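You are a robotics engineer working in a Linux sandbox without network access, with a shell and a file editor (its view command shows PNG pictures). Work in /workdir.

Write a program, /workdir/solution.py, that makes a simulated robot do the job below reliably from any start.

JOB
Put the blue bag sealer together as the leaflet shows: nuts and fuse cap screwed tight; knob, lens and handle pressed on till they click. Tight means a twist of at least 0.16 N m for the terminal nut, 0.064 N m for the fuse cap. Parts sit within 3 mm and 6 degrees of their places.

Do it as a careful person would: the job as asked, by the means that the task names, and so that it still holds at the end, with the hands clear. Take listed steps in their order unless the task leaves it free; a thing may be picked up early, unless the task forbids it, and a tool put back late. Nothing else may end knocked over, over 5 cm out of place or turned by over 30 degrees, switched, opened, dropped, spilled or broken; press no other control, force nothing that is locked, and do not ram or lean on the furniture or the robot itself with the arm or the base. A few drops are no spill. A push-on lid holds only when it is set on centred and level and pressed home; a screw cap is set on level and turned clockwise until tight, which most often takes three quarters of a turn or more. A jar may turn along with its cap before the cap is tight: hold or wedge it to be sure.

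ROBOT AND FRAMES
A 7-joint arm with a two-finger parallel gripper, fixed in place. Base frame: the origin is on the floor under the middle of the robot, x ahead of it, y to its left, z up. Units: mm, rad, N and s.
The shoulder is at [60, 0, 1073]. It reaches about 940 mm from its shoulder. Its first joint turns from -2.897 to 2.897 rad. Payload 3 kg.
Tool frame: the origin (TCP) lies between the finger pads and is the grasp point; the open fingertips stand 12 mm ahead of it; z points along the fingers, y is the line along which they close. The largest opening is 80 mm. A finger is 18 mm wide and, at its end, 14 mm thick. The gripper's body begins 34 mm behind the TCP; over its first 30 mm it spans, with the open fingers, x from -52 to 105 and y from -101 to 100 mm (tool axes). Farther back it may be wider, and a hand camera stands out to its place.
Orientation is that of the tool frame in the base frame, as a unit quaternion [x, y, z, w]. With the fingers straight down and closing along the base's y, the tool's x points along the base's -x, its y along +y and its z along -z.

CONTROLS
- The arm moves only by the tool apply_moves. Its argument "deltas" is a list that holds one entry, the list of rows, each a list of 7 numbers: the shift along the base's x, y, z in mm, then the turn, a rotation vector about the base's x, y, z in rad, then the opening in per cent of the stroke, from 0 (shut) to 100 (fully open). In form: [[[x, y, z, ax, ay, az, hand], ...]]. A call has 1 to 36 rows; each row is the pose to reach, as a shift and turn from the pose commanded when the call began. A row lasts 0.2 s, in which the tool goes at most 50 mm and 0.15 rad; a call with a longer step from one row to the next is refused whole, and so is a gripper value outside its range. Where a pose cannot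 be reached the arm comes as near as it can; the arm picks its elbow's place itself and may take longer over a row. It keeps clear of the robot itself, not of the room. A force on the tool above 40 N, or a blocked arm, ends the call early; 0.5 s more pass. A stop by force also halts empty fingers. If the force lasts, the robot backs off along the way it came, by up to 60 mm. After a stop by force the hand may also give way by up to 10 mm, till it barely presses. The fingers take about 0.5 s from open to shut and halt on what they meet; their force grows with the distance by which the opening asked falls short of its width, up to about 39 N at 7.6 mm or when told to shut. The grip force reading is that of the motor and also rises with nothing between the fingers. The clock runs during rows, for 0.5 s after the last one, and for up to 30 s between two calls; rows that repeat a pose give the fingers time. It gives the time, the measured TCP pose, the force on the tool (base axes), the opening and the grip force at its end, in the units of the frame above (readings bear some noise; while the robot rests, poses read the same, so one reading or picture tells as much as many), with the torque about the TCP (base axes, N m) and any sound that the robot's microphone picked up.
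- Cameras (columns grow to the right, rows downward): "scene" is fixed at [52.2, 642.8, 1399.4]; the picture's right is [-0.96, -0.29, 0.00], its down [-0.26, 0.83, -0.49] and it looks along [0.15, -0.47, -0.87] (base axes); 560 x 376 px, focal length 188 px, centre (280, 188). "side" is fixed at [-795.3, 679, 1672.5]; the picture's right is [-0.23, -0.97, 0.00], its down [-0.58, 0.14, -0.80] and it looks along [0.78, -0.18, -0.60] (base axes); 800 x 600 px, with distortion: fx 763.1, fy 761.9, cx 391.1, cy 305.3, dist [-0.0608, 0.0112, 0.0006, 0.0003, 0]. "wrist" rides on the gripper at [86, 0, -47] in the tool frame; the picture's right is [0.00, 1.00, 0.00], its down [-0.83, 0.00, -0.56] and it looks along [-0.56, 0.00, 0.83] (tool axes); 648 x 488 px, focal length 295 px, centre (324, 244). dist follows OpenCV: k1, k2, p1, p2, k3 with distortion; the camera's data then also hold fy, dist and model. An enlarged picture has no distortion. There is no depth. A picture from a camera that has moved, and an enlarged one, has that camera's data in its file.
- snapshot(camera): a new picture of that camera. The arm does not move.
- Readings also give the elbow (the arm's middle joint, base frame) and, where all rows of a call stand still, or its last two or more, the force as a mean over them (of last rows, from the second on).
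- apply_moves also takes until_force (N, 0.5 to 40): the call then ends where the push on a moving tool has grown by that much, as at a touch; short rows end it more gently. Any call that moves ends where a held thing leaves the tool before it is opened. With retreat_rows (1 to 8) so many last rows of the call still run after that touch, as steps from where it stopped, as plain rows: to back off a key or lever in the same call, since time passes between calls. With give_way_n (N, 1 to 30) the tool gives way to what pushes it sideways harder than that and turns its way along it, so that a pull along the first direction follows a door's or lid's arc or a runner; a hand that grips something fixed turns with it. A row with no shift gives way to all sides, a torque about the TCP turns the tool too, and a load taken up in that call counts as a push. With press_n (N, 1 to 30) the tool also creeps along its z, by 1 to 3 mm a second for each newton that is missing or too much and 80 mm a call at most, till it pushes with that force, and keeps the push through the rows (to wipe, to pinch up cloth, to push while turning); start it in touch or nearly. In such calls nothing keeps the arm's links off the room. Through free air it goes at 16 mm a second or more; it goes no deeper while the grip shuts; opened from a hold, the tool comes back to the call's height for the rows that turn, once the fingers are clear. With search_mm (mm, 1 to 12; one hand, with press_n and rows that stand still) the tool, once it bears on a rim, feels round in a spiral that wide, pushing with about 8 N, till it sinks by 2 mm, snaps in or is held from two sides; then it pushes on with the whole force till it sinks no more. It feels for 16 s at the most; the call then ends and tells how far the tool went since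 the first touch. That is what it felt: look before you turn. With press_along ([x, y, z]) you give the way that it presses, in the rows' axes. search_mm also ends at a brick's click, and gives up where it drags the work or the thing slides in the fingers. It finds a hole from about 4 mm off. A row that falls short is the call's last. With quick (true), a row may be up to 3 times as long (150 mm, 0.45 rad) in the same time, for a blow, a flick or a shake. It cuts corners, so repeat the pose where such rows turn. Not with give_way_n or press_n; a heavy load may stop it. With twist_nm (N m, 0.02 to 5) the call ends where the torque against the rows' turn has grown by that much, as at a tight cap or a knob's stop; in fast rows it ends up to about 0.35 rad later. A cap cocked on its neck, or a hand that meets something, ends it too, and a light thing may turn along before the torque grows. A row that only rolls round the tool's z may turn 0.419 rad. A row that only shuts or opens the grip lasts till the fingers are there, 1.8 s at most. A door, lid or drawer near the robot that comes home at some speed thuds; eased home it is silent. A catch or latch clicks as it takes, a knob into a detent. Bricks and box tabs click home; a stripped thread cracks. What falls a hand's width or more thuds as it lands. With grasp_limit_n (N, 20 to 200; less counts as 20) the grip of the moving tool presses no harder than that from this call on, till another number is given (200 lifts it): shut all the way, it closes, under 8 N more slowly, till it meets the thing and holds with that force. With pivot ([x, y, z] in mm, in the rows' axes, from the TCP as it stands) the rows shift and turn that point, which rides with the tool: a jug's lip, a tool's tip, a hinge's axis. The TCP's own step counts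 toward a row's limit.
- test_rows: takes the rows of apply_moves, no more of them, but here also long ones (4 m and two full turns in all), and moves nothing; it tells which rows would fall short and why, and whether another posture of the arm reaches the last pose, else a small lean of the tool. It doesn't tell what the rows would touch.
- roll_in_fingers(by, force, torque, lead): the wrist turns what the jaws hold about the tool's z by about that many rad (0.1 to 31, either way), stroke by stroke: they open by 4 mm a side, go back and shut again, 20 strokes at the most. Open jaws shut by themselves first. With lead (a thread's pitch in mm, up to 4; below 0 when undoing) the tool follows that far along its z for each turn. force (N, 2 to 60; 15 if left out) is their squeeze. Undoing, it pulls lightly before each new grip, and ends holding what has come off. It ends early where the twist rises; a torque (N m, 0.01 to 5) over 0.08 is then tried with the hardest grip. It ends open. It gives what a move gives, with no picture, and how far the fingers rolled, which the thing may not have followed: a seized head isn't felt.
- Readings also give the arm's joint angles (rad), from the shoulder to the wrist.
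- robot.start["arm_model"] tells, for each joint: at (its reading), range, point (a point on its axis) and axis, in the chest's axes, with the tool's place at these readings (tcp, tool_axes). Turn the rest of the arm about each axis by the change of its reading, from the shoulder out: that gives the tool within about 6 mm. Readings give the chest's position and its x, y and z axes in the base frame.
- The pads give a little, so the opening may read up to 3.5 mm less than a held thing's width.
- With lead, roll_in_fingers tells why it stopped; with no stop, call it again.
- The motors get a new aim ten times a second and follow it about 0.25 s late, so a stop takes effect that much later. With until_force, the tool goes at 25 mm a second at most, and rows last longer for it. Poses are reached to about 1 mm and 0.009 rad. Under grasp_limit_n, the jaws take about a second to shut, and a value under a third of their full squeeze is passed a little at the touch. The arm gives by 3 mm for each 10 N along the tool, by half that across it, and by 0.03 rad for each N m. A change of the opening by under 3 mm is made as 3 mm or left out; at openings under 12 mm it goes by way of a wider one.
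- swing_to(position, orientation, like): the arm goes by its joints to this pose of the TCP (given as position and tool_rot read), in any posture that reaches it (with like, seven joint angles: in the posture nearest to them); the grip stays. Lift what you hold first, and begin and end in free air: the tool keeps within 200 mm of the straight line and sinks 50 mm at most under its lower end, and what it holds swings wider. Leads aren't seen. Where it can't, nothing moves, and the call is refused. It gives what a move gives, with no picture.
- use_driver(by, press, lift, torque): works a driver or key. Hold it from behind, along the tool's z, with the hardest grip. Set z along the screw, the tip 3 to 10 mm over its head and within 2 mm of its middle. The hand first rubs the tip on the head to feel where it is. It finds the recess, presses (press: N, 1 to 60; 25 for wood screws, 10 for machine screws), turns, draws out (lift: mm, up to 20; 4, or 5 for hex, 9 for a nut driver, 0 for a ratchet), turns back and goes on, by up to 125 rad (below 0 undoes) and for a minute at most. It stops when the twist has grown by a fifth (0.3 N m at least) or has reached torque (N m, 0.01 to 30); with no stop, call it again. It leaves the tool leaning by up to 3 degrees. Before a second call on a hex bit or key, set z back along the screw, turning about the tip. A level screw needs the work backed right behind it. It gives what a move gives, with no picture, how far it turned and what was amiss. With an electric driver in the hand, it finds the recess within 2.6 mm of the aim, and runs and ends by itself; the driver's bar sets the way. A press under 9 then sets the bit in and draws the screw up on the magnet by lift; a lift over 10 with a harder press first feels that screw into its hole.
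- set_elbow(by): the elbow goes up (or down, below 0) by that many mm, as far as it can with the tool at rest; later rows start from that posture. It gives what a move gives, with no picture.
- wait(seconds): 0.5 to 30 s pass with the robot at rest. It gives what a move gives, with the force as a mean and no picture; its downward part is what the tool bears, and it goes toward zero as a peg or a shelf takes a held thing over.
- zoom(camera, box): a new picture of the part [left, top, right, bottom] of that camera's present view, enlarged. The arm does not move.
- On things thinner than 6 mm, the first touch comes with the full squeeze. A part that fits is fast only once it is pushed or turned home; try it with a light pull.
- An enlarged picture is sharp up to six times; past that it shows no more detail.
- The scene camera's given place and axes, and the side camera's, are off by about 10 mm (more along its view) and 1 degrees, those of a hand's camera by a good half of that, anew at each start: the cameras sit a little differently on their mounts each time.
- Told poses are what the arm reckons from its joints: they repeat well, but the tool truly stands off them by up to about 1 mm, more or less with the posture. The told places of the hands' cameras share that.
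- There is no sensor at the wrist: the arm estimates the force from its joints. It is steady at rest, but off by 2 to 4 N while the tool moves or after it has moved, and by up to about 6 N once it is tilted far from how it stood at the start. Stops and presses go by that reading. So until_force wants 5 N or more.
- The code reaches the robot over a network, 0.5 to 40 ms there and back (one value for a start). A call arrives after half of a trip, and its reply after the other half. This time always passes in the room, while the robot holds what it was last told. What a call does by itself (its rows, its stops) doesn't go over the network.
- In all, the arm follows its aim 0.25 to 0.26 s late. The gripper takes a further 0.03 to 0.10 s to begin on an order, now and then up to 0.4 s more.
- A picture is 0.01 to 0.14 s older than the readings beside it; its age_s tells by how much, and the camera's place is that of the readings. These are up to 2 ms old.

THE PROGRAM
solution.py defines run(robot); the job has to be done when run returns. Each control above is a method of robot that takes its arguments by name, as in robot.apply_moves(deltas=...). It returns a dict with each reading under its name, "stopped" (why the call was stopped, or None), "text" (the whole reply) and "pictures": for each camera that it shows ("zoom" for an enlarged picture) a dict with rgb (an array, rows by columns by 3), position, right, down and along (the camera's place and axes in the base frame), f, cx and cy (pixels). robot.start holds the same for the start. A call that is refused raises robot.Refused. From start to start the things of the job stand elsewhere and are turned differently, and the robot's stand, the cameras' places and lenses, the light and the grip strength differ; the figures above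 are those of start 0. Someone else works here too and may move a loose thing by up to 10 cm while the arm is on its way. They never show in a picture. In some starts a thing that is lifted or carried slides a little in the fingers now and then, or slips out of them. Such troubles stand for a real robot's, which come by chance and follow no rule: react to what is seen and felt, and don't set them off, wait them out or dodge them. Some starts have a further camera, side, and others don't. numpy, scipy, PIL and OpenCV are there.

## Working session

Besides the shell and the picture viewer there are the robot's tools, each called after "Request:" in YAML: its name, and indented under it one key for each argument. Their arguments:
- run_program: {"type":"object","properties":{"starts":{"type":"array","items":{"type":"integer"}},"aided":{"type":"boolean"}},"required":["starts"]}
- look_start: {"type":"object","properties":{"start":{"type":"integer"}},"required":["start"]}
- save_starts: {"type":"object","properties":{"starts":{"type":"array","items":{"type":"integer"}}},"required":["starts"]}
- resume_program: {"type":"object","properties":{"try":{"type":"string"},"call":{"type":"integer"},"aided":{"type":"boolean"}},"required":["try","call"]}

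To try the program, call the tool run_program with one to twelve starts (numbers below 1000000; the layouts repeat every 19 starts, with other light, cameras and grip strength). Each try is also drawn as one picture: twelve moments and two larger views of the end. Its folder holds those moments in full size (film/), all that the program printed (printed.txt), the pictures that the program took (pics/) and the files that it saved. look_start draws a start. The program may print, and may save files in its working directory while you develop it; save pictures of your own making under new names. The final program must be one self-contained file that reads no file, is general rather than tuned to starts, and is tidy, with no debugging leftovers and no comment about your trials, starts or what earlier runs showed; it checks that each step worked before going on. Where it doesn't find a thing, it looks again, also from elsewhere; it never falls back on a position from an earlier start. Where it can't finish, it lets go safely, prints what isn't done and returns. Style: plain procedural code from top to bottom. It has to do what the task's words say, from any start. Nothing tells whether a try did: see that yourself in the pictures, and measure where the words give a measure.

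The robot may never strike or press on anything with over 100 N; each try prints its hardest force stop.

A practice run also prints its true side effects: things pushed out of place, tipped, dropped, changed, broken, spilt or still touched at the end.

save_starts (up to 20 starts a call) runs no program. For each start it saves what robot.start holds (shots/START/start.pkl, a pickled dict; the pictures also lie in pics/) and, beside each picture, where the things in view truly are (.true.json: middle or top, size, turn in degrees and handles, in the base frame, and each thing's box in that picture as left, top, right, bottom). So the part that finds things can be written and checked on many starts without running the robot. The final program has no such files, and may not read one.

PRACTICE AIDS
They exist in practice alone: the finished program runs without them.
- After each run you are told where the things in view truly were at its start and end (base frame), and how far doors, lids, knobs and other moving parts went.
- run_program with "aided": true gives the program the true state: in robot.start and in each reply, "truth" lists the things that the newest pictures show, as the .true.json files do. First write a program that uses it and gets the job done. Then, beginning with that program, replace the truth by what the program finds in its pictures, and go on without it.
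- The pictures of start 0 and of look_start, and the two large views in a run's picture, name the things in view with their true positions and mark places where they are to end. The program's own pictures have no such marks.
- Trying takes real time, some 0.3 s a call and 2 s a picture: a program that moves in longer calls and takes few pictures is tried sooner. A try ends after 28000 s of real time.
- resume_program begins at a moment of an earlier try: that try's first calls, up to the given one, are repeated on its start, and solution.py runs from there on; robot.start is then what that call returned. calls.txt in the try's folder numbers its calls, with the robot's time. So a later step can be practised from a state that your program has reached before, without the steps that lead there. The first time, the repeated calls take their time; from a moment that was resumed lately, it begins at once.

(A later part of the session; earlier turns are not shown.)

Request:
run_program:
  starts: [169,170,172,173,174,175,176,177,178,179,180,181]
  aided: true

```text
start 169: the program ran to its end; ended at 669 s after 270 calls; force stops 0; side effects: none; picture: runs/046_start169/film.png
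truly, at the start (base frame, mm): blue sealer case middle [529.0, 316.0, 757.0], turned -46.0 degrees; insulating bar middle [142.0, 471.0, 718.0], turned -50.0 degrees; heating element middle [174.0, 498.0, 715.0], turned -50.0 degrees; clamp rail middle [241.0, 555.0, 718.0], turned -50.0 degrees; clamp rail middle [272.0, 580.0, 718.0], turned -50.0 degrees; strip cover middle [207.0, 526.0, 719.0], turned -50.0 degrees; ceramic fuse middle [682.0, -39.0, 722.0], turned -45.0 degrees; blue pressure arm middle [405.0, 238.0, 724.0], turned -38.0 degrees; hinge pin middle [771.0, 49.0, 720.0], turned -45.0 degrees; terminal nut middle [590.0, 46.0, 712.0], turned -45.0 degrees; terminal nut middle [657.0, -57.0, 712.0], turned -68.0 degrees; fuse cap middle [608.0, 99.0, 719.0], turned 63.0 degrees; timer knob middle [677.0, 48.0, 714.0], turned -45.0 degrees; lamp lens middle [839.0, 42.0, 709.0], turned 127.0 degrees; arm handle middle [718.0, 107.0, 716.0], turned -94.0 degrees; icing crumb middle [595.0, 546.0, 942.0], turned -45.0 degrees
truly, at the end (base frame, mm): blue sealer case middle [528.0, 316.0, 757.0], turned -45.0 degrees; insulating bar middle [142.0, 471.0, 718.0], turned -50.0 degrees; heating element middle [174.0, 498.0, 715.0], turned -50.0 degrees; clamp rail middle [241.0, 555.0, 718.0], turned -50.0 degrees; clamp rail middle [272.0, 580.0, 718.0], turned -50.0 degrees; strip cover middle [207.0, 526.0, 719.0], turned -50.0 degrees; blue pressure arm middle [405.0, 238.0, 724.0], turned -38.0 degrees; hinge pin middle [771.0, 49.0, 720.0], turned -45.0 degrees; terminal nut middle [590.0, 46.0, 712.0], turned -45.0 degrees; terminal nut middle [657.0, -57.0, 712.0], turned -68.0 degrees; fuse cap middle [460.0, 334.0, 784.0], turned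 14.0 degrees; timer knob middle [527.0, 266.0, 773.0], turned -71.0 degrees; lamp lens middle [563.0, 178.0, 709.0], turned 72.0 degrees; arm handle middle [718.0, 107.0, 716.0], turned -94.0 degrees; knob tray middle [689.0, 53.0, 712.0], turned -45.0 degrees; bag sealer leaflet middle [806.0, 283.0, 841.0], turned -45.0 degrees

start 170: the program ran to its end; ended at 631 s after 310 calls; force stops 0; side effects: none; picture: runs/046_start170/film.png
truly, at the start (base frame, mm): blue sealer case middle [528.0, -160.0, 757.0], turned -89.0 degrees; insulating bar middle [383.0, 239.0, 718.0], turned -95.0 degrees; heating element middle [425.0, 235.0, 715.0], turned -95.0 degrees; clamp rail middle [512.0, 228.0, 718.0], turned -95.0 degrees; clamp rail middle [552.0, 225.0, 718.0], turned -95.0 degrees; strip cover middle [469.0, 232.0, 719.0], turned -95.0 degrees; ceramic fuse middle [393.0, -558.0, 722.0], turned -87.0 degrees; blue pressure arm middle [416.0, -112.0, 724.0], turned -96.0 degrees; hinge pin middle [517.0, -553.0, 720.0], turned -87.0 degrees; terminal nut middle [370.0, -488.0, 712.0], turned 54.0 degrees; terminal nut middle [450.0, -559.0, 712.0], turned 28.0 degrees; fuse cap middle [371.0, -427.0, 719.0], turned 164.0 degrees; timer knob middle [455.0, -501.0, 714.0], turned 130.0 degrees; lamp lens middle [360.0, -565.0, 713.0], turned -148.0 degrees; arm handle middle [520.0, -450.0, 716.0], turned -87.0 degrees; strip tray middle [467.0, 232.0, 708.0], turned -95.0 degrees
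truly, at the end (base frame, mm): blue sealer case middle [527.0, -159.0, 757.0], turned -89.0 degrees; insulating bar middle [383.0, 239.0, 718.0], turned -95.0 degrees; heating element middle [425.0, 235.0, 715.0], turned -95.0 degrees; clamp rail middle [512.0, 228.0, 718.0], turned -95.0 degrees; clamp rail middle [552.0, 225.0, 718.0], turned -95.0 degrees; strip cover middle [469.0, 232.0, 719.0], turned -95.0 degrees; ceramic fuse middle [491.0, -100.0, 778.0], turned -99.0 degrees; blue pressure arm middle [416.0, -112.0, 724.0], turned -96.0 degrees; hinge pin middle [517.0, -553.0, 720.0], turned -87.0 degrees; terminal nut middle [370.0, -488.0, 712.0], turned 54.0 degrees; terminal nut middle [450.0, -559.0, 712.0], turned 28.0 degrees; fuse cap middle [491.0, -99.0, 784.0], turned 143.0 degrees; timer knob middle [492.0, -194.0, 773.0], turned 122.0 degrees; lamp lens middle [493.0, -274.0, 771.0], turned -147.0 degrees; arm handle middle [520.0, -450.0, 716.0], turned -87.0 degrees; bag sealer leaflet middle [720.0, -370.0, 841.0], turned -90.0 degrees

start 172: the program ran to its end; ended at 871 s after 409 calls; force stops 0; side effects: sealer lens is still touched; picture: runs/046_start172/film.png
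truly, at the start (base frame, mm): blue sealer case middle [518.0, 445.0, 757.0], turned -45.0 degrees; insulating bar middle [171.0, 577.0, 718.0], turned -49.0 degrees; heating element middle [202.0, 604.0, 715.0], turned -49.0 degrees; clamp rail middle [269.0, 662.0, 718.0], turned -49.0 degrees; clamp rail middle [299.0, 688.0, 718.0], turned -49.0 degrees; strip cover middle [236.0, 633.0, 719.0], turned -49.0 degrees; ceramic fuse middle [681.0, 91.0, 722.0], turned -42.0 degrees; blue pressure arm middle [429.0, 342.0, 724.0], turned -48.0 degrees; hinge pin middle [764.0, 184.0, 720.0], turned -42.0 degrees; terminal nut middle [712.0, 104.0, 712.0], turned 72.0 degrees; terminal nut middle [652.0, 108.0, 712.0], turned 161.0 degrees; fuse cap middle [633.0, 231.0, 719.0], turned 14.0 degrees; timer knob middle [671.0, 178.0, 714.0], turned -42.0 degrees; lamp lens middle [820.0, 164.0, 709.0], turned 154.0 degrees; arm handle middle [693.0, 258.0, 716.0], turned -42.0 degrees; strip tray middle [234.0, 632.0, 708.0], turned -49.0 degrees
truly, at the end (base frame, mm): blue sealer case middle [518.0, 445.0, 757.0], turned -45.0 degrees; insulating bar middle [171.0, 577.0, 718.0], turned -49.0 degrees; heating element middle [202.0, 604.0, 715.0], turned -49.0 degrees; clamp rail middle [269.0, 662.0, 718.0], turned -49.0 degrees; clamp rail middle [299.0, 688.0, 718.0], turned -49.0 degrees; strip cover middle [236.0, 633.0, 719.0], turned -49.0 degrees; blue pressure arm middle [429.0, 342.0, 724.0], turned -48.0 degrees; hinge pin middle [765.0, 184.0, 720.0], turned -41.0 degrees; terminal nut middle [713.0, 104.0, 712.0], turned 72.0 degrees; terminal nut middle [653.0, 108.0, 712.0], turned 161.0 degrees; fuse cap middle [450.0, 461.0, 784.0], turned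 0.0 degrees; timer knob middle [518.0, 394.0, 773.0], turned -67.0 degrees; lamp lens middle [598.0, 180.0, 737.0], turned 166.0 degrees; arm handle middle [696.0, 259.0, 716.0], turned -42.0 degrees; knob tray middle [683.0, 184.0, 712.0], turned -42.0 degrees; bag sealer leaflet middle [810.0, 426.0, 841.0], turned -43.0 degrees

start 173: the program ran to its end; ended at 608 s after 294 calls; force stops 0; side effects: none; picture: runs/046_start173/film.png
truly, at the start (base frame, mm): blue sealer case middle [486.0, 357.0, 757.0], turned -44.0 degrees; insulating bar middle [127.0, 502.0, 718.0], turned -48.0 degrees; heating element middle [158.0, 530.0, 715.0], turned -48.0 degrees; clamp rail middle [224.0, 588.0, 718.0], turned -48.0 degrees; clamp rail middle [254.0, 614.0, 718.0], turned -48.0 degrees; strip cover middle [191.0, 559.0, 719.0], turned -48.0 degrees; ceramic fuse middle [665.0, -17.0, 722.0], turned -45.0 degrees; blue pressure arm middle [407.0, 261.0, 724.0], turned -54.0 degrees; hinge pin middle [753.0, 71.0, 720.0], turned -45.0 degrees; terminal nut middle [714.0, 105.0, 712.0], turned 157.0 degrees; terminal nut middle [639.0, 11.0, 712.0], turned -9.0 degrees; fuse cap middle [686.0, -39.0, 719.0], turned 148.0 degrees; timer knob middle [676.0, 62.0, 714.0], turned 13.0 degrees; lamp lens middle [628.0, 91.0, 713.0], turned 53.0 degrees; arm handle middle [673.0, 176.0, 716.0], turned -132.0 degrees; knob tray middle [672.0, 75.0, 712.0], turned -45.0 degrees
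truly, at the end (base frame, mm): blue sealer case middle [487.0, 357.0, 757.0], turned -44.0 degrees; insulating bar middle [127.0, 502.0, 718.0], turned -48.0 degrees; heating element middle [158.0, 530.0, 715.0], turned -48.0 degrees; clamp rail middle [224.0, 588.0, 718.0], turned -48.0 degrees; clamp rail middle [254.0, 614.0, 718.0], turned -48.0 degrees; strip cover middle [191.0, 559.0, 719.0], turned -48.0 degrees; ceramic fuse middle [418.0, 373.0, 778.0], turned -91.0 degrees; blue pressure arm middle [407.0, 261.0, 724.0], turned -54.0 degrees; hinge pin middle [753.0, 71.0, 720.0], turned -45.0 degrees; terminal nut middle [714.0, 105.0, 712.0], turned 157.0 degrees; terminal nut middle [639.0, 11.0, 712.0], turned -9.0 degrees; fuse cap middle [418.0, 373.0, 784.0], turned 74.0 degrees; timer knob middle [487.0, 307.0, 773.0], turned -33.0 degrees; lamp lens middle [544.0, 251.0, 771.0], turned 10.0 degrees; arm handle middle [673.0, 175.0, 716.0], turned -132.0 degrees; bag sealer leaflet middle [779.0, 324.0, 841.0], turned -43.0 degrees

start 174: the program ran to its end; ended at 610 s after 271 calls; force stops 4, the hardest at 40 N; side effects: none; picture: runs/046_start174/film.png
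truly, at the start (base frame, mm): blue sealer case middle [489.0, 492.0, 757.0], turned -46.0 degrees; insulating bar middle [129.0, 640.0, 718.0], turned -44.0 degrees; heating element middle [158.0, 670.0, 715.0], turned -44.0 degrees; clamp rail middle [220.0, 733.0, 718.0], turned -44.0 degrees; clamp rail middle [247.0, 762.0, 718.0], turned -44.0 degrees; strip cover middle [189.0, 701.0, 719.0], turned -44.0 degrees; ceramic fuse middle [650.0, 142.0, 722.0], turned -46.0 degrees; blue pressure arm middle [360.0, 430.0, 724.0], turned -52.0 degrees; hinge pin middle [741.0, 228.0, 720.0], turned -46.0 degrees; terminal nut middle [560.0, 229.0, 712.0], turned -46.0 degrees; terminal nut middle [690.0, 183.0, 712.0], turned -23.0 degrees; fuse cap middle [602.0, 299.0, 719.0], turned 146.0 degrees; timer knob middle [641.0, 212.0, 714.0], turned 114.0 degrees; lamp lens middle [503.0, 242.0, 709.0], turned -147.0 degrees; arm handle middle [675.0, 307.0, 716.0], turned -46.0 degrees; knob tray middle [659.0, 234.0, 712.0], turned -46.0 degrees
truly, at the end (base frame, mm): blue sealer case middle [490.0, 493.0, 757.0], turned -47.0 degrees; insulating bar middle [129.0, 640.0, 718.0], turned -44.0 degrees; heating element middle [158.0, 670.0, 715.0], turned -44.0 degrees; clamp rail middle [220.0, 733.0, 718.0], turned -44.0 degrees; clamp rail middle [247.0, 762.0, 718.0], turned -44.0 degrees; strip cover middle [189.0, 701.0, 719.0], turned -44.0 degrees; ceramic fuse middle [378.0, 517.0, 705.0], turned -123.0 degrees; blue pressure arm middle [360.0, 430.0, 724.0], turned -52.0 degrees; hinge pin middle [741.0, 228.0, 720.0], turned -46.0 degrees; terminal nut middle [561.0, 229.0, 712.0], turned -46.0 degrees; terminal nut middle [690.0, 183.0, 712.0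], turned -23.0 degrees; fuse cap middle [602.0, 299.0, 719.0], turned 146.0 degrees; timer knob middle [488.0, 443.0, 773.0], turned 83.0 degrees; lamp lens middle [503.0, 242.0, 709.0], turned -147.0 degrees; arm handle middle [675.0, 307.0, 716.0], turned -46.0 degrees; strip tray middle [188.0, 700.0, 708.0], turned -44.0 degrees

start 175: the program ran to its end; ended at 409 s after 155 calls; force stops 0; side effects: none; picture: runs/046_start175/film.png
truly, at the start (base frame, mm): blue sealer case middle [511.0, 451.0, 757.0], turned -39.0 degrees; insulating bar middle [169.0, 574.0, 718.0], turned -44.0 degrees; heating element middle [198.0, 604.0, 715.0], turned -44.0 degrees; clamp rail middle [259.0, 667.0, 718.0], turned -44.0 degrees; clamp rail middle [287.0, 696.0, 718.0], turned -44.0 degrees; strip cover middle [228.0, 636.0, 719.0], turned -44.0 degrees; ceramic fuse middle [683.0, 102.0, 722.0], turned -41.0 degrees; blue pressure arm middle [429.0, 349.0, 724.0], turned -45.0 degrees; hinge pin middle [764.0, 196.0, 720.0], turned -41.0 degrees; terminal nut middle [585.0, 180.0, 712.0], turned -41.0 degrees; terminal nut middle [630.0, 141.0, 712.0], turned -41.0 degrees; fuse cap middle [626.0, 228.0, 719.0], turned -41.0 degrees; timer knob middle [665.0, 175.0, 714.0], turned -68.0 degrees; lamp lens middle [728.0, 114.0, 713.0], turned -26.0 degrees; arm handle middle [692.0, 269.0, 716.0], turned -41.0 degrees; knob tray middle [683.0, 194.0, 712.0], turned -41.0 degrees
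truly, at the end (base frame, mm): blue sealer case middle [511.0, 451.0, 757.0], turned -39.0 degrees; insulating bar middle [169.0, 574.0, 718.0], turned -44.0 degrees; heating element middle [198.0, 604.0, 715.0], turned -44.0 degrees; clamp rail middle [259.0, 667.0, 718.0], turned -44.0 degrees; clamp rail middle [287.0, 696.0, 718.0], turned -44.0 degrees; strip cover middle [228.0, 636.0, 719.0], turned -44.0 degrees; blue pressure arm middle [429.0, 349.0, 724.0], turned -45.0 degrees; hinge pin middle [764.0, 196.0, 720.0], turned -41.0 degrees; terminal nut middle [585.0, 180.0, 712.0], turned -41.0 degrees; terminal nut middle [630.0, 141.0, 712.0], turned -41.0 degrees; fuse cap middle [467.0, 385.0, 715.0], turned -63.0 degrees; timer knob middle [665.0, 175.0, 714.0], turned -68.0 degrees; lamp lens middle [728.0, 115.0, 713.0], turned -26.0 degrees; arm handle middle [692.0, 269.0, 716.0], turned -41.0 degrees; strip tray middle [227.0, 634.0, 708.0], turned -44.0 degrees; crumpled film bag middle [364.0, 884.0, 710.0], its own corners [[374.0, 817.0, 710.0], [428.0, 861.0, 711.0], [358.0, 947.0, 709.0], [304.0, 902.0, 709.0]], 100% lying open

start 176: the program ran to its end; ended at 466 s after 198 calls; force stops 0; side effects: none; picture: runs/046_start176/film.png
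truly, at the start (base frame, mm): blue sealer case middle [506.0, 383.0, 757.0], turned -47.0 degrees; insulating bar middle [181.0, 513.0, 718.0], turned -45.0 degrees; heating element middle [211.0, 543.0, 715.0], turned -45.0 degrees; clamp rail middle [273.0, 605.0, 718.0], turned -45.0 degrees; clamp rail middle [301.0, 634.0, 718.0], turned -45.0 degrees; strip cover middle [242.0, 574.0, 719.0], turned -45.0 degrees; ceramic fuse middle [665.0, 30.0, 722.0], turned -50.0 degrees; blue pressure arm middle [397.0, 290.0, 724.0], turned -39.0 degrees; hinge pin middle [760.0, 110.0, 720.0], turned -50.0 degrees; terminal nut middle [593.0, 115.0, 712.0], turned -107.0 degrees; terminal nut middle [672.0, 131.0, 712.0], turned 161.0 degrees; fuse cap middle [687.0, 67.0, 719.0], turned 91.0 degrees; timer knob middle [748.0, 152.0, 714.0], turned -56.0 degrees; lamp lens middle [668.0, -10.0, 713.0], turned 88.0 degrees; arm handle middle [699.0, 193.0, 716.0], turned -50.0 degrees; broken biscuit middle [577.0, 637.0, 944.0], turned -45.0 degrees
truly, at the end (base frame, mm): blue sealer case middle [506.0, 383.0, 757.0], turned -47.0 degrees; insulating bar middle [181.0, 513.0, 718.0], turned -45.0 degrees; heating element middle [211.0, 543.0, 715.0], turned -45.0 degrees; clamp rail middle [273.0, 605.0, 718.0], turned -45.0 degrees; clamp rail middle [301.0, 634.0, 718.0], turned -45.0 degrees; strip cover middle [242.0, 574.0, 719.0], turned -45.0 degrees; blue pressure arm middle [397.0, 290.0, 724.0], turned -39.0 degrees; hinge pin middle [760.0, 110.0, 720.0], turned -50.0 degrees; terminal nut middle [594.0, 115.0, 712.0], turned -107.0 degrees; terminal nut middle [672.0, 131.0, 712.0], turned 161.0 degrees; fuse cap middle [431.0, 330.0, 715.0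], turned -142.0 degrees; timer knob middle [504.0, 332.0, 773.0], turned -101.0 degrees; lamp lens middle [668.0, -10.0, 713.0], turned 88.0 degrees; arm handle middle [699.0, 193.0, 716.0], turned -50.0 degrees; knob tray middle [679.0, 121.0, 712.0], turned -50.0 degrees; ring biscuit middle [893.0, -134.0, 727.0], turned -95.0 degrees

start 177: the program ran to its end; ended at 486 s after 173 calls; force stops 0; side effects: none; picture: runs/046_start177/film.png
truly, at the start (base frame, mm): blue sealer case middle [436.0, 500.0, 757.0], turned -46.0 degrees; insulating bar middle [88.0, 685.0, 718.0], turned -43.0 degrees; heating element middle [117.0, 715.0, 715.0], turned -43.0 degrees; clamp rail middle [177.0, 779.0, 718.0], turned -43.0 degrees; clamp rail middle [204.0, 808.0, 718.0], turned -43.0 degrees; strip cover middle [147.0, 747.0, 719.0], turned -43.0 degrees; blue pressure arm middle [370.0, 412.0, 724.0], turned -43.0 degrees; hinge pin middle [709.0, 259.0, 720.0], turned -39.0 degrees; terminal nut middle [677.0, 192.0, 712.0], turned 92.0 degrees; terminal nut middle [520.0, 176.0, 708.0], turned -96.0 degrees; fuse cap middle [570.0, 286.0, 719.0], turned -39.0 degrees; timer knob middle [617.0, 248.0, 714.0], turned -39.0 degrees; lamp lens middle [660.0, 155.0, 713.0], turned 37.0 degrees; arm handle middle [651.0, 314.0, 716.0], turned 103.0 degrees; strip tray middle [145.0, 746.0, 708.0], turned -43.0 degrees
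truly, at the end (base frame, mm): blue sealer case middle [436.0, 500.0, 757.0], turned -46.0 degrees; insulating bar middle [88.0, 685.0, 718.0], turned -43.0 degrees; heating element middle [117.0, 715.0, 715.0], turned -43.0 degrees; clamp rail middle [177.0, 779.0, 718.0], turned -43.0 degrees; clamp rail middle [204.0, 808.0, 718.0], turned -43.0 degrees; strip cover middle [147.0, 747.0, 719.0], turned -43.0 degrees; blue pressure arm middle [370.0, 412.0, 724.0], turned -43.0 degrees; hinge pin middle [709.0, 259.0, 720.0], turned -39.0 degrees; terminal nut middle [676.0, 192.0, 712.0], turned 92.0 degrees; terminal nut middle [520.0, 176.0, 708.0], turned -96.0 degrees; fuse cap middle [570.0, 286.0, 719.0], turned -39.0 degrees; timer knob middle [616.0, 248.0, 714.0], turned -39.0 degrees; lamp lens middle [660.0, 155.0, 713.0], turned 37.0 degrees; arm handle middle [651.0, 314.0, 716.0], turned 103.0 degrees; strip tray middle [145.0, 746.0, 708.0], turned -43.0 degrees; crumpled film bag middle [293.0, 955.0, 710.0], its own corners [[303.0, 887.0, 710.0], [357.0, 931.0, 711.0], [288.0, 1017.0, 709.0], [233.0, 973.0, 709.0]], 100% lying open

start 178: the program ran to its end; ended at 875 s after 390 calls; force stops 0; side effects: none; picture: runs/046_start178/film.png
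truly, at the start (base frame, mm): blue sealer case middle [455.0, 535.0, 757.0], turned -45.0 degrees; insulating bar middle [82.0, 671.0, 718.0], turned -49.0 degrees; heating element middle [114.0, 699.0, 715.0], turned -49.0 degrees; clamp rail middle [180.0, 757.0, 718.0], turned -49.0 degrees; clamp rail middle [210.0, 783.0, 718.0], turned -49.0 degrees; strip cover middle [147.0, 728.0, 719.0], turned -49.0 degrees; blue pressure arm middle [388.0, 401.0, 724.0], turned -36.0 degrees; hinge pin middle [730.0, 229.0, 720.0], turned -43.0 degrees; terminal nut middle [550.0, 219.0, 712.0], turned -43.0 degrees; terminal nut middle [585.0, 165.0, 712.0], turned -179.0 degrees; fuse cap middle [593.0, 265.0, 719.0], turned -43.0 degrees; timer knob middle [637.0, 225.0, 714.0], turned -43.0 degrees; lamp lens middle [603.0, 351.0, 709.0], turned 157.0 degrees; arm handle middle [660.0, 304.0, 716.0], turned -43.0 degrees; strip tray middle [145.0, 727.0, 708.0], turned -49.0 degrees; icing crumb middle [486.0, 782.0, 943.0], turned -45.0 degrees
truly, at the end (base frame, mm): blue sealer case middle [454.0, 535.0, 757.0], turned -45.0 degrees; insulating bar middle [82.0, 671.0, 718.0], turned -49.0 degrees; heating element middle [114.0, 699.0, 715.0], turned -49.0 degrees; clamp rail middle [180.0, 757.0, 718.0], turned -49.0 degrees; clamp rail middle [210.0, 783.0, 718.0], turned -49.0 degrees; strip cover middle [147.0, 728.0, 719.0], turned -49.0 degrees; blue pressure arm middle [388.0, 401.0, 724.0], turned -36.0 degrees; hinge pin middle [729.0, 229.0, 720.0], turned -43.0 degrees; terminal nut middle [550.0, 220.0, 712.0], turned -43.0 degrees; terminal nut middle [584.0, 166.0, 712.0], turned -179.0 degrees; fuse cap middle [386.0, 551.0, 784.0], turned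 -67.0 degrees; timer knob middle [437.0, 452.0, 710.0], turned -72.0 degrees; lamp lens middle [510.0, 428.0, 771.0], turned 175.0 degrees; arm handle middle [660.0, 304.0, 716.0], turned -43.0 degrees; bag sealer leaflet middle [743.0, 495.0, 841.0], turned -43.0 degrees; knob tray middle [648.0, 230.0, 712.0], turned -43.0 degrees

start 179: the program ran to its end; ended at 689 s after 307 calls; force stops 0; side effects: none; picture: runs/046_start179/film.png
truly, at the start (base frame, mm): blue sealer case middle [440.0, 516.0, 757.0], turned -43.0 degrees; insulating bar middle [106.0, 653.0, 718.0], turned -40.0 degrees; heating element middle [133.0, 685.0, 715.0], turned -40.0 degrees; clamp rail middle [190.0, 752.0, 718.0], turned -40.0 degrees; clamp rail middle [216.0, 783.0, 718.0], turned -40.0 degrees; strip cover middle [161.0, 719.0, 719.0], turned -40.0 degrees; ceramic fuse middle [612.0, 173.0, 722.0], turned -45.0 degrees; blue pressure arm middle [369.0, 407.0, 724.0], turned -38.0 degrees; hinge pin middle [700.0, 261.0, 720.0], turned -45.0 degrees; terminal nut middle [509.0, 193.0, 708.0], turned 33.0 degrees; terminal nut middle [573.0, 182.0, 712.0], turned 22.0 degrees; fuse cap middle [530.0, 236.0, 719.0], turned -37.0 degrees; timer knob middle [607.0, 260.0, 714.0], turned -45.0 degrees; lamp lens middle [622.0, 106.0, 709.0], turned 126.0 degrees; arm handle middle [633.0, 339.0, 716.0], turned -45.0 degrees; knob tray middle [619.0, 265.0, 712.0], turned -45.0 degrees
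truly, at the end (base frame, mm): blue sealer case middle [439.0, 516.0, 757.0], turned -42.0 degrees; insulating bar middle [106.0, 653.0, 718.0], turned -40.0 degrees; heating element middle [133.0, 685.0, 715.0], turned -40.0 degrees; clamp rail middle [190.0, 752.0, 718.0], turned -40.0 degrees; clamp rail middle [216.0, 783.0, 718.0], turned -40.0 degrees; strip cover middle [161.0, 719.0, 719.0], turned -40.0 degrees; ceramic fuse middle [370.0, 530.0, 778.0], turned -83.0 degrees; blue pressure arm middle [369.0, 407.0, 724.0], turned -38.0 degrees; hinge pin middle [700.0, 261.0, 720.0], turned -45.0 degrees; terminal nut middle [509.0, 193.0, 708.0], turned 33.0 degrees; terminal nut middle [573.0, 182.0, 712.0], turned 22.0 degrees; fuse cap middle [370.0, 530.0, 784.0], turned -68.0 degrees; timer knob middle [440.0, 466.0, 773.0], turned -58.0 degrees; lamp lens middle [499.0, 412.0, 771.0], turned 50.0 degrees; arm handle middle [633.0, 339.0, 716.0], turned -45.0 degrees; bag sealer leaflet middle [742.0, 502.0, 841.0], turned -45.0 degrees

start 180: the program ran to its end; ended at 402 s after 133 calls; force stops 0; side effects: none; picture: runs/046_start180/film.png
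truly, at the start (base frame, mm): blue sealer case middle [484.0, 488.0, 757.0], turned -44.0 degrees; insulating bar middle [124.0, 639.0, 718.0], turned -47.0 degrees; heating element middle [155.0, 667.0, 715.0], turned -47.0 degrees; clamp rail middle [220.0, 727.0, 718.0], turned -47.0 degrees; clamp rail middle [249.0, 754.0, 718.0], turned -47.0 degrees; strip cover middle [188.0, 697.0, 719.0], turned -47.0 degrees; blue pressure arm middle [381.0, 401.0, 724.0], turned -56.0 degrees; hinge pin middle [735.0, 226.0, 720.0], turned -45.0 degrees; terminal nut middle [568.0, 244.0, 712.0], turned -148.0 degrees; terminal nut middle [597.0, 181.0, 712.0], turned -45.0 degrees; fuse cap middle [550.0, 195.0, 719.0], turned -151.0 degrees; timer knob middle [642.0, 225.0, 714.0], turned -45.0 degrees; lamp lens middle [699.0, 112.0, 709.0], turned -174.0 degrees; arm handle middle [671.0, 316.0, 716.0], turned -14.0 degrees; strip tray middle [186.0, 696.0, 708.0], turned -47.0 degrees
truly, at the end (base frame, mm): blue sealer case middle [484.0, 488.0, 757.0], turned -44.0 degrees; insulating bar middle [124.0, 639.0, 718.0], turned -47.0 degrees; heating element middle [155.0, 667.0, 715.0], turned -47.0 degrees; clamp rail middle [220.0, 727.0, 718.0], turned -47.0 degrees; clamp rail middle [249.0, 754.0, 718.0], turned -47.0 degrees; strip cover middle [188.0, 697.0, 719.0], turned -47.0 degrees; blue pressure arm middle [381.0, 401.0, 724.0], turned -56.0 degrees; hinge pin middle [735.0, 226.0, 720.0], turned -45.0 degrees; terminal nut middle [568.0, 244.0, 712.0], turned -148.0 degrees; terminal nut middle [597.0, 181.0, 712.0], turned -45.0 degrees; fuse cap middle [550.0, 195.0, 719.0], turned -151.0 degrees; timer knob middle [642.0, 225.0, 714.0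], turned -45.0 degrees; lamp lens middle [533.0, 355.0, 709.0], turned 98.0 degrees; arm handle middle [671.0, 316.0, 716.0], turned -14.0 degrees; knob tray middle [654.0, 230.0, 712.0], turned -45.0 degrees; bag sealer leaflet middle [770.0, 460.0, 841.0], turned -45.0 degrees

start 181: the program ran to its end; ended at 634 s after 303 calls; force stops 0; side effects: none; picture: runs/046_start181/film.png
truly, at the start (base frame, mm): blue sealer case middle [411.0, 410.0, 757.0], turned -45.0 degrees; insulating bar middle [85.0, 552.0, 718.0], turned -45.0 degrees; heating element middle [115.0, 582.0, 715.0], turned -45.0 degrees; clamp rail middle [177.0, 644.0, 718.0], turned -45.0 degrees; clamp rail middle [205.0, 673.0, 718.0], turned -45.0 degrees; strip cover middle [146.0, 613.0, 719.0], turned -45.0 degrees; ceramic fuse middle [569.0, 61.0, 722.0], turned -46.0 degrees; blue pressure arm middle [297.0, 313.0, 724.0], turned 119.0 degrees; hinge pin middle [659.0, 147.0, 720.0], turned -46.0 degrees; terminal nut middle [407.0, 149.0, 708.0], turned -76.0 degrees; terminal nut middle [482.0, 134.0, 712.0], turned 110.0 degrees; fuse cap middle [525.0, 71.0, 719.0], turned 9.0 degrees; timer knob middle [535.0, 152.0, 714.0], turned 132.0 degrees; lamp lens middle [590.0, 130.0, 713.0], turned 72.0 degrees; arm handle middle [593.0, 226.0, 716.0], turned -46.0 degrees; icing crumb middle [489.0, 652.0, 942.0], turned -45.0 degrees
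truly, at the end (base frame, mm): blue sealer case middle [410.0, 409.0, 757.0], turned -45.0 degrees; insulating bar middle [85.0, 552.0, 718.0], turned -45.0 degrees; heating element middle [115.0, 582.0, 715.0], turned -45.0 degrees; clamp rail middle [177.0, 644.0, 718.0], turned -45.0 degrees; clamp rail middle [205.0, 673.0, 718.0], turned -45.0 degrees; strip cover middle [146.0, 613.0, 719.0], turned -45.0 degrees; blue pressure arm middle [297.0, 313.0, 724.0], turned 119.0 degrees; hinge pin middle [658.0, 147.0, 720.0], turned -46.0 degrees; terminal nut middle [407.0, 149.0, 708.0], turned -76.0 degrees; terminal nut middle [482.0, 133.0, 712.0], turned 110.0 degrees; fuse cap middle [342.0, 426.0, 784.0], turned -6.0 degrees; timer knob middle [410.0, 359.0, 773.0], turned 110.0 degrees; lamp lens middle [466.0, 303.0, 771.0], turned 58.0 degrees; arm handle middle [593.0, 226.0, 716.0], turned -46.0 degrees; bag sealer leaflet middle [700.0, 389.0, 841.0], turned -45.0 degrees; knob tray middle [577.0, 153.0, 712.0], turned -46.0 degrees
```

```bash
cd /workdir; for d in runs/046_start*; do echo "=== $d"; grep "DROP\|DONE\|TROUBLE\|END\|guard\|found\|TRUE\|SET_DOWN\|SHOVE" $d/dev.txt | awk '/TRUE/{if(pf){print; pf=0}; next} /found/{pf=1} {print}' | cut -c1-150 | sed 's/  */ /g' ; done | head -230
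```

```text
=== runs/046_start169
 !! DROP timer knob at [ 68.6 -79.5 100.1] call 33
 found [ 69.5 -79.6 1.1] [0 0 0]
 TRUE timer knob [ 69.8 -79.9 7.7] yaw -25 tilt 0 [ 0. 17.]
 DONE timer knob 358
 !! DROP fuse at [ 54.2 -63.6 102.1] call 97
 found [ 53.2 -63.2 1. ] [0 0 0]
 TRUE ceramic fuse [ 54.2 -62.8 15.8] yaw -21 tilt 0 [ 0. 32.]
 DONE fuse 744
 !! DROP fuse cap at [ 65.6 -65.9 102. ] call 148
 found [ 64.7 -66. 0.8] [0 0 0]
 TRUE fuse cap [ 65.6 -66.9 13.1] yaw 60 tilt 0 [ 0. 27.]
 DONE fuse cap 1077
 !! SET_DOWN at [ 276.3 -130.4 24. ] hand z [0.0, -0.0, -1.0] slant 0.00 low 4.9
 !! DROP lamp lens at [124.1 -70.9 96.2] call 254
 found [123.3 -72. 1.7] [0 0 0]
 TRUE lamp lens [123.7 -72.3 7.3] yaw 117 tilt 0 [ 0. 15.]
 try: fit_part(job,P[k]); say(' DONE',P[k]['label'],int(time.time()-DEV['t0']))
 if DEV['n']>DEV.get('calls',1400) or time.time()-DEV['t0']>DEV.get('limit',2400): raise RuntimeError('dev guard')
RuntimeError: dev guard
=== runs/046_start170
 !! DROP fuse at [112. -64.3 78.5] call 33
 found [111.4 -64.3 2.3] [0 0 0]
 TRUE ceramic fuse [112. -63.9 16.5] yaw -9 tilt 0 [ 0. 32.]
 DONE fuse 377
 !! DROP fuse cap at [ 37.7 -76. 94.6] call 82
 found [ 37.6 -75.7 2.3] [0 0 0]
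 TRUE fuse cap [ 38. -75.6 13.3] yaw 232 tilt 0 [ 0. 27.]
 DONE fuse cap 572
 !! DROP timer knob at [ 91.9 -76.8 96.1] call 174
 found [ 81.6 -84.2 14.1] [ 1429 -1050 1431]
 TRUE timer knob [ 84.5 -92.5 12.3] yaw 205 tilt 87 [-4. 28.]
 !! SET_DOWN at [ 281.6 -126.5 24.8] hand z [0.78, 0.0, -0.62] slant 0.51 low 9.7
 found [ 277.2 -129.2 6. ] [0 0 0]
 TRUE timer knob [ 277.1 -129.1 12.3] yaw 241 tilt 0 [ 4. 21.]
 DONE timer knob 781
 !! DROP lamp lens at [136. -80.8 96.1] call 258
 found [135.8 -82.9 1.2] [0 0 0]
 TRUE lamp lens [135.6 -82.8 7.1] yaw -58 tilt 0 [ 0. 15.]
 DONE lamp lens 942
END real 943
=== runs/046_start172
 !! DROP fuse at [-14.2 -73.1 103.3] call 33
 found [-14.2 -71.6 0.3] [0 0 0]
 TRUE ceramic fuse [-14.3 -72.3 15.8] yaw -12 tilt 0 [ 0. 32.]
 DONE fuse 387
 !! DROP fuse cap at [137.3 -72.3 98.3] call 81
 found [137. -71.8 -0. ] [0 0 0]
 TRUE fuse cap [137. -72.2 12.6] yaw 44 tilt 0 [ 0. 27.]
 DONE fuse cap 580
 !! DROP timer knob at [ 47. -62.4 99.5] call 172
 found [ 70.8 -65.4 12.1] [ 560 -1497 561]
 TRUE timer knob [ 64.5 -71.7 11.4] yaw -49 tilt 90 [-2. 27.]
 !! SET_DOWN at [ 203.7 -114.3 63.7] hand z [0.59, 0.09, -0.8] slant 0.96 low 42.1
 found [164. -99. 12.6] [1813 -666 1814]
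 TRUE timer knob [ 170.4 -104.8 11.5] yaw -130 tilt 89 [-5. 30.]
 !! SET_DOWN at [244.5 -86.9 65.7] hand z [0.53, -0.2, -0.83] slant 1.18 low 42.9
 found [274.1 -88.7 20.7] [-3142 0 0]
 TRUE timer knob [273. -89. 11.6] yaw 6 tilt 180 [ 4. 21.]
 !! SET_DOWN at [ 272.8 -125.2 21.8] hand z [0.82, 0.0, -0.58] slant 1.66 low 4.6
 found [ 273.2 -121.2 16.9] [ 1246 -1186 1247]
 TRUE timer knob [ 273.5 -129.3 15.5] yaw 3 tilt 90 [ 2. 31.]
 !! SET_DOWN at [ 272.9 -124.7 20. ] hand z [0.81, -0.0, -0.59] slant 0.10 low 6.4
 DONE timer knob 1008
 !! DROP lamp lens at [125.7 -61.8 96.8] call 322
 found [114.2 -86.1 8.8] [-1520 -973 -1521]
 TRUE lamp lens [117.9 -80.1 7.6] yaw 145 tilt 88 [-3. 19.]
 !! SET_DOWN at [328.9 -98.4 19.6] hand z [-0.56, 0.0, -0.83] slant 1.25 low 4.8
 found [ 351. -109.5 19. ] [-2051 -1860 -513]
 TRUE lamp lens [ 352.6 -106.6 11.9] yaw 199 tilt 150 [ 0. 25.]
 !! SET_DOWN at [ 248.4 -140.1 22.7] hand z [-0.57, -0.01, -0.82] slant 1.50 low 4.0
 found [ 247.8 -137.8 11.9] [ -800 -1419 -801]
 TRUE lamp lens [ 243.5 -131.6 11.8] yaw 211 tilt 88 [ 4. 21.]
 try: fit_part(job,P[k]); say(' DONE',P[k]['label'],int(time.time()-DEV['t0']))
 if DEV['n']>DEV.get('calls',1400) or time.time()-DEV['t0']>DEV.get('limit',2400): raise RuntimeError('dev guard')
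RuntimeError: dev guard
=== runs/046_start173
 !! DROP timer knob at [171.8 -82. 86.3] call 33
 found [172.7 -82.2 1. ] [0 0 0]
 TRUE timer knob [172.8 -82.8 7.7] yaw 40 tilt 0 [ 0. 17.]
 DONE timer knob 321
 !! DROP fuse at [147.2 -69.5 62.2] call 97
 found [147.7 -71.3 0.2] [0 0 0]
 TRUE ceramic fuse [147.5 -72. 15.4] yaw -32 tilt 0 [ 0. 32.]
 DONE fuse 469
 !! DROP fuse cap at [ 99.8 -74.9 94.4] call 147
 found [ 99.8 -74.4 -0.6] [0 0 0]
 TRUE fuse cap [100.6 -75.5 12. ] yaw 132 tilt 0 [ 0. 27.]
 DONE fuse cap 663
 !! DROP lamp lens at [125.2 -70.2 95.1] call 238
 found [125.1 -71. 0.3] [0 0 0]
 TRUE lamp lens [125.3 -72.1 6.4] yaw 69 tilt 0 [ 0. 15.]
 DONE lamp lens 885
END real 885
=== runs/046_start174
 !! DROP timer knob at [ 46.1 -84.4 99.9] call 33
 found [ 46.5 -84.6 -0.8] [0 0 0]
 TRUE timer knob [ 46.1 -85.4 7.1] yaw 130 tilt 0 [ 0. 17.]
 DONE timer knob 326
 !! DROP fuse at [ 8.7 -73.2 121. ] call 97
 found [-22. -84.3 2.6] [-2031 -362 -2032]
 TRUE ceramic fuse [ -7.1 -79.7 2.3] yaw -70 tilt 90 [-1. 8.]
 !! SHOVE False [-22.1 -83.7 2. ] [-22.1 -83.7 2. ]
 found [-79.4 -58.9 2.3] [ 164 -1564 167]
 TRUE ceramic fuse [-95.1 -62.9 2.1] yaw -77 tilt 90 [0. 7.]
 !! SHOVE False [-79.6 -57.8 0.4] [-79.6 -57.8 0.4]
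 !! SHOVE False [-79.6 -57.8 0.6] [-79.6 -57.8 0.6]
 !! SHOVE False [-79.6 -58.1 1.5] [-79.6 -58.1 1.5]
 !! SHOVE False [-79.8 -57.1 -0.3] [-79.8 -57.1 -0.3]
 found [-110.4 -66.4 2.9] [-2100 -245 -2101]
 TRUE ceramic fuse [-95. -63.4 2.4] yaw -77 tilt 90 [0. 7.]
 !! SHOVE False [-109.7 -66.1 3.5] [-109.7 -66.1 3.5]
 !! SHOVE False [-110.3 -66.6 1.2] [-110.3 -66.6 1.2]
 !! SHOVE False [-110.5 -66.3 2.2] [-110.5 -66.3 2.2]
 !! SHOVE False [-110.5 -66. 1.6] [-110.5 -66. 1.6]
 !! SHOVE False [-110.5 -65.7 1.2] [-110.5 -65.7 1.2]
 !! SHOVE False [-110.7 -66. 1.7] [-110.7 -66. 1.7]
 !! SHOVE False [-110.8 -65.6 1.5] [-110.8 -65.6 1.5]
 !! SHOVE False [-110.5 -65.8 2. ] [-110.5 -65.8 2. ]
 !! SHOVE False [-110.5 -65.5 0.6] [-110.5 -65.5 0.6]
 try: fit_part(job,P[k]); say(' DONE',P[k]['label'],int(time.time()-DEV['t0']))
 if DEV['n']>DEV.get('calls',1400) or time.time()-DEV['t0']>DEV.get('limit',2400): raise RuntimeError('dev guard')
RuntimeError: dev guard
=== runs/046_start175
 !! DROP fuse at [ 7.6 -71.2 103. ] call 33
 found [ 7.6 -71.7 0.2] [0 0 0]
 TRUE ceramic fuse [ 7.7 -72.2 15.8] yaw -25 tilt 0 [ 0. 32.]
 DONE fuse 385
 !! DROP fuse cap at [ 7. -78.3 107.2] call 82
 found [-372.4 -176.9 8.2] [-1281 -1161 -1282]
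 TRUE fuse cap [ 7. -79.2 12.9] yaw -24 tilt 0 [ 0. 27.]
 try: fit_part(job,P[k]); say(' DONE',P[k]['label'],int(time.time()-DEV['t0']))
 if DEV['n']>DEV.get('calls',1400) or time.time()-DEV['t0']>DEV.get('limit',2400): raise RuntimeError('dev guard')
RuntimeError: dev guard
=== runs/046_start176
 !! DROP timer knob at [115.4 -69.7 99.2] call 33
 found [116.6 -68.5 -0.4] [0 0 0]
 TRUE timer knob [115.7 -68.9 7.5] yaw -52 tilt 0 [ 0. 17.]
 DONE timer knob 380
 !! DROP fuse at [ 54.7 -72. 121.5] call 98
 found [ 54.6 -72.4 -1.5] [0 0 0]
 TRUE ceramic fuse [ 54.1 -72.6 15.5] yaw -24 tilt 0 [ 0. 32.]
 DONE fuse 532
 !! DROP fuse cap at [-24.8 -63.5 125. ] call 148
 found [ 370.1 -200.2 13.6] [-1189 -1221 -1188]
 TRUE fuse cap [-14.1 -91.4 12.5] yaw -95 tilt 0 [ 0. 27.]
 try: fit_part(job,P[k]); say(' DONE',P[k]['label'],int(time.time()-DEV['t0']))
 if DEV['n']>DEV.get('calls',1400) or time.time()-DEV['t0']>DEV.get('limit',2400): raise RuntimeError('dev guard')
RuntimeError: dev guard
=== runs/046_start177
 !! DROP fuse at [ 60.4 -76.9 109.1] call 33
 found [ 58.1 -75.6 2.7] [ -258 -1555 -255]
 TRUE ceramic fuse [ 43.4 -71.3 2.8] yaw 71 tilt 90 [-1. 8.]
 found [ 28.4 -65.4 3.2] [2040 -341 2040]
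 TRUE ceramic fuse [ 43.7 -71.1 2.8] yaw 71 tilt 90 [-1. 8.]
 found [ 58.2 -75.8 3.5] [ -252 -1556 -249]
 TRUE ceramic fuse [ 43.4 -71.3 2.5] yaw 71 tilt 90 [-1. 8.]
 found [ 28.3 -65.3 2.7] [2037 -346 2037]
 TRUE ceramic fuse [ 43.6 -71.3 2.7] yaw 71 tilt 90 [-1. 8.]
 found [ 58.5 -75.7 3. ] [ -256 -1555 -253]
 TRUE ceramic fuse [ 43.6 -71.3 2.8] yaw 71 tilt 90 [-1. 8.]
 found [ 28.5 -65.3 3.7] [2042 -338 2042]
 TRUE ceramic fuse [ 43.7 -71. 3.1] yaw 71 tilt 90 [-1. 8.]
 try: fit_part(job,P[k]); say(' DONE',P[k]['label'],int(time.time()-DEV['t0']))
 if any(confirm(job, part, *candidate) for candidate in sorted(found, key=lambda candidate: -candidate[1])[:3]):
 if any(confirm(job, part, *candidate) for candidate in sorted(found, key=lambda candidate: -candidate[1])[:3]):
 if DEV['n']>DEV.get('calls',1400) or time.time()-DEV['t0']>DEV.get('limit',2400): raise RuntimeError('dev guard')
RuntimeError: dev guard
=== runs/046_start178
 !! DROP lamp lens at [119.7 -83.1 97.5] call 33
 found [237.5 -67.4 14.8] [-3141 0 0]
 TRUE lamp lens [238.1 -67.7 6.6] yaw 61 tilt 180 [ 0. 15.]
 !! SET_DOWN at [ 317.2 -139.7 40.4] hand z [0.89, -0.0, -0.45] slant 2.04 low 30.0
 found [ 314.8 -141.1 12.3] [-2193 -64 -2193]
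 TRUE lamp lens [ 322.1 -140.6 11.7] yaw 94 tilt 89 [ 0. 24.]
 found [ 384. -133.2 12.4] [-2046 -335 -2047]
 TRUE lamp lens [ 391.5 -130.8 11.8] yaw 110 tilt 89 [ 0. 24.]
 !! SET_DOWN at [ 323.7 -144.6 38.1] hand z [-0.15, -0.59, -0.79] slant 0.76 low 20.2
 found [ 292. -141.1 12.2] [-1418 -1060 -1418]
 TRUE lamp lens [ 294.6 -134.2 11.7] yaw -15 tilt 89 [ 0. 24.]
 !! SET_DOWN at [ 381.9 -136.3 30.5] hand z [0.81, -0.0, -0.58] slant 0.32 low 15.8
 found [ 381. -136.7 3.7] [0 0 0]
 TRUE lamp lens [ 381.5 -136.4 10.8] yaw -96 tilt 0 [ 4. 19.]
 DONE lamp lens 697
 !! DROP fuse at [-13.3 -61.9 95.8] call 195
 found [ -12.1 -101.2 3.4] [-1183 -1226 -1183]
 TRUE ceramic fuse [-12. -84.7 2.6] yaw 2 tilt 90 [-1. 7.]
 !! SET_DOWN at [ 423.8 -105.8 26.2] hand z [0.82, -0.0, -0.58] slant 0.38 low 4.8
 found [ 416.5 -106.3 7. ] [ -41 -1571 -39]
 TRUE ceramic fuse [ 401. -105.5 6.6] yaw -91 tilt 90 [ 3. 11.]
 DONE fuse 987
 !! DROP fuse cap at [ -3.1 -82.3 108.2] call 280
 found [ -3.2 -82.2 0.4] [0 0 0]
 TRUE fuse cap [ -2.5 -81.7 12.5] yaw -23 tilt 0 [ 0. 27.]
 DONE fuse cap 1189
 !! DROP timer knob at [ 46.3 -71.4 99.5] call 374
 found [ 46. -70.8 0.9] [0 0 0]
 TRUE timer knob [ 46.4 -70.5 7.5] yaw -27 tilt 0 [ 0. 17.]
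 try: fit_part(job,P[k]); say(' DONE',P[k]['label'],int(time.time()-DEV['t0']))
 if DEV['n']>DEV.get('calls',1400) or time.time()-DEV['t0']>DEV.get('limit',2400): raise RuntimeError('dev guard')
RuntimeError: dev guard
=== runs/046_start179
 !! DROP timer knob at [148.4 -82.7 95.2] call 33
 found [148.4 -81.8 0.2] [0 0 0]
 TRUE timer knob [148.8 -80.9 9.2] yaw -14 tilt 0 [ 0. 17.]
 found [148.5 -81.6 -0.6] [0 0 0]
 TRUE timer knob [148.9 -80.9 9.1] yaw -14 tilt 0 [ 0. 17.]
 DONE timer knob 458
 !! DROP fuse at [ 32.1 -76.1 120. ] call 112
 found [ 32.5 -77.4 -0.4] [0 0 0]
 TRUE ceramic fuse [ 32.3 -76.9 17.1] yaw -24 tilt 0 [ 0. 32.]
 DONE fuse 598
 !! DROP fuse cap at [ 75.6 -73.8 83.4] call 161
 found [ 75.4 -74.5 -0.7] [0 0 0]
 TRUE fuse cap [ 75.4 -73.7 14. ] yaw -11 tilt 0 [ 0. 27.]
 DONE fuse cap 837
 !! DROP lamp lens at [126.1 -67.1 96.4] call 251
 found [125.8 -64.1 0.3] [0 0 0]
 TRUE lamp lens [125.9 -62.3 8. ] yaw 96 tilt 0 [ 0. 15.]
 DONE lamp lens 1127
END real 1127
=== runs/046_start180
 !! DROP lamp lens at [126.7 -64.9 97.3] call 33
 found [126.4 -63.6 1.1] [0 0 0]
 TRUE lamp lens [127.4 -62.5 7.1] yaw 142 tilt 0 [ 0. 15.]
 found [126.1 -63.4 0.9] [0 0 0]
 TRUE lamp lens [127.2 -62.4 7.1] yaw 142 tilt 0 [ 0. 15.]
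 try: fit_part(job,P[k]); say(' DONE',P[k]['label'],int(time.time()-DEV['t0']))
 if any(confirm(job, part, *candidate) for candidate in sorted(found, key=lambda candidate: -candidate[1])[:3]):
 if any(confirm(job, part, *candidate) for candidate in sorted(found, key=lambda candidate: -candidate[1])[:3]):
```

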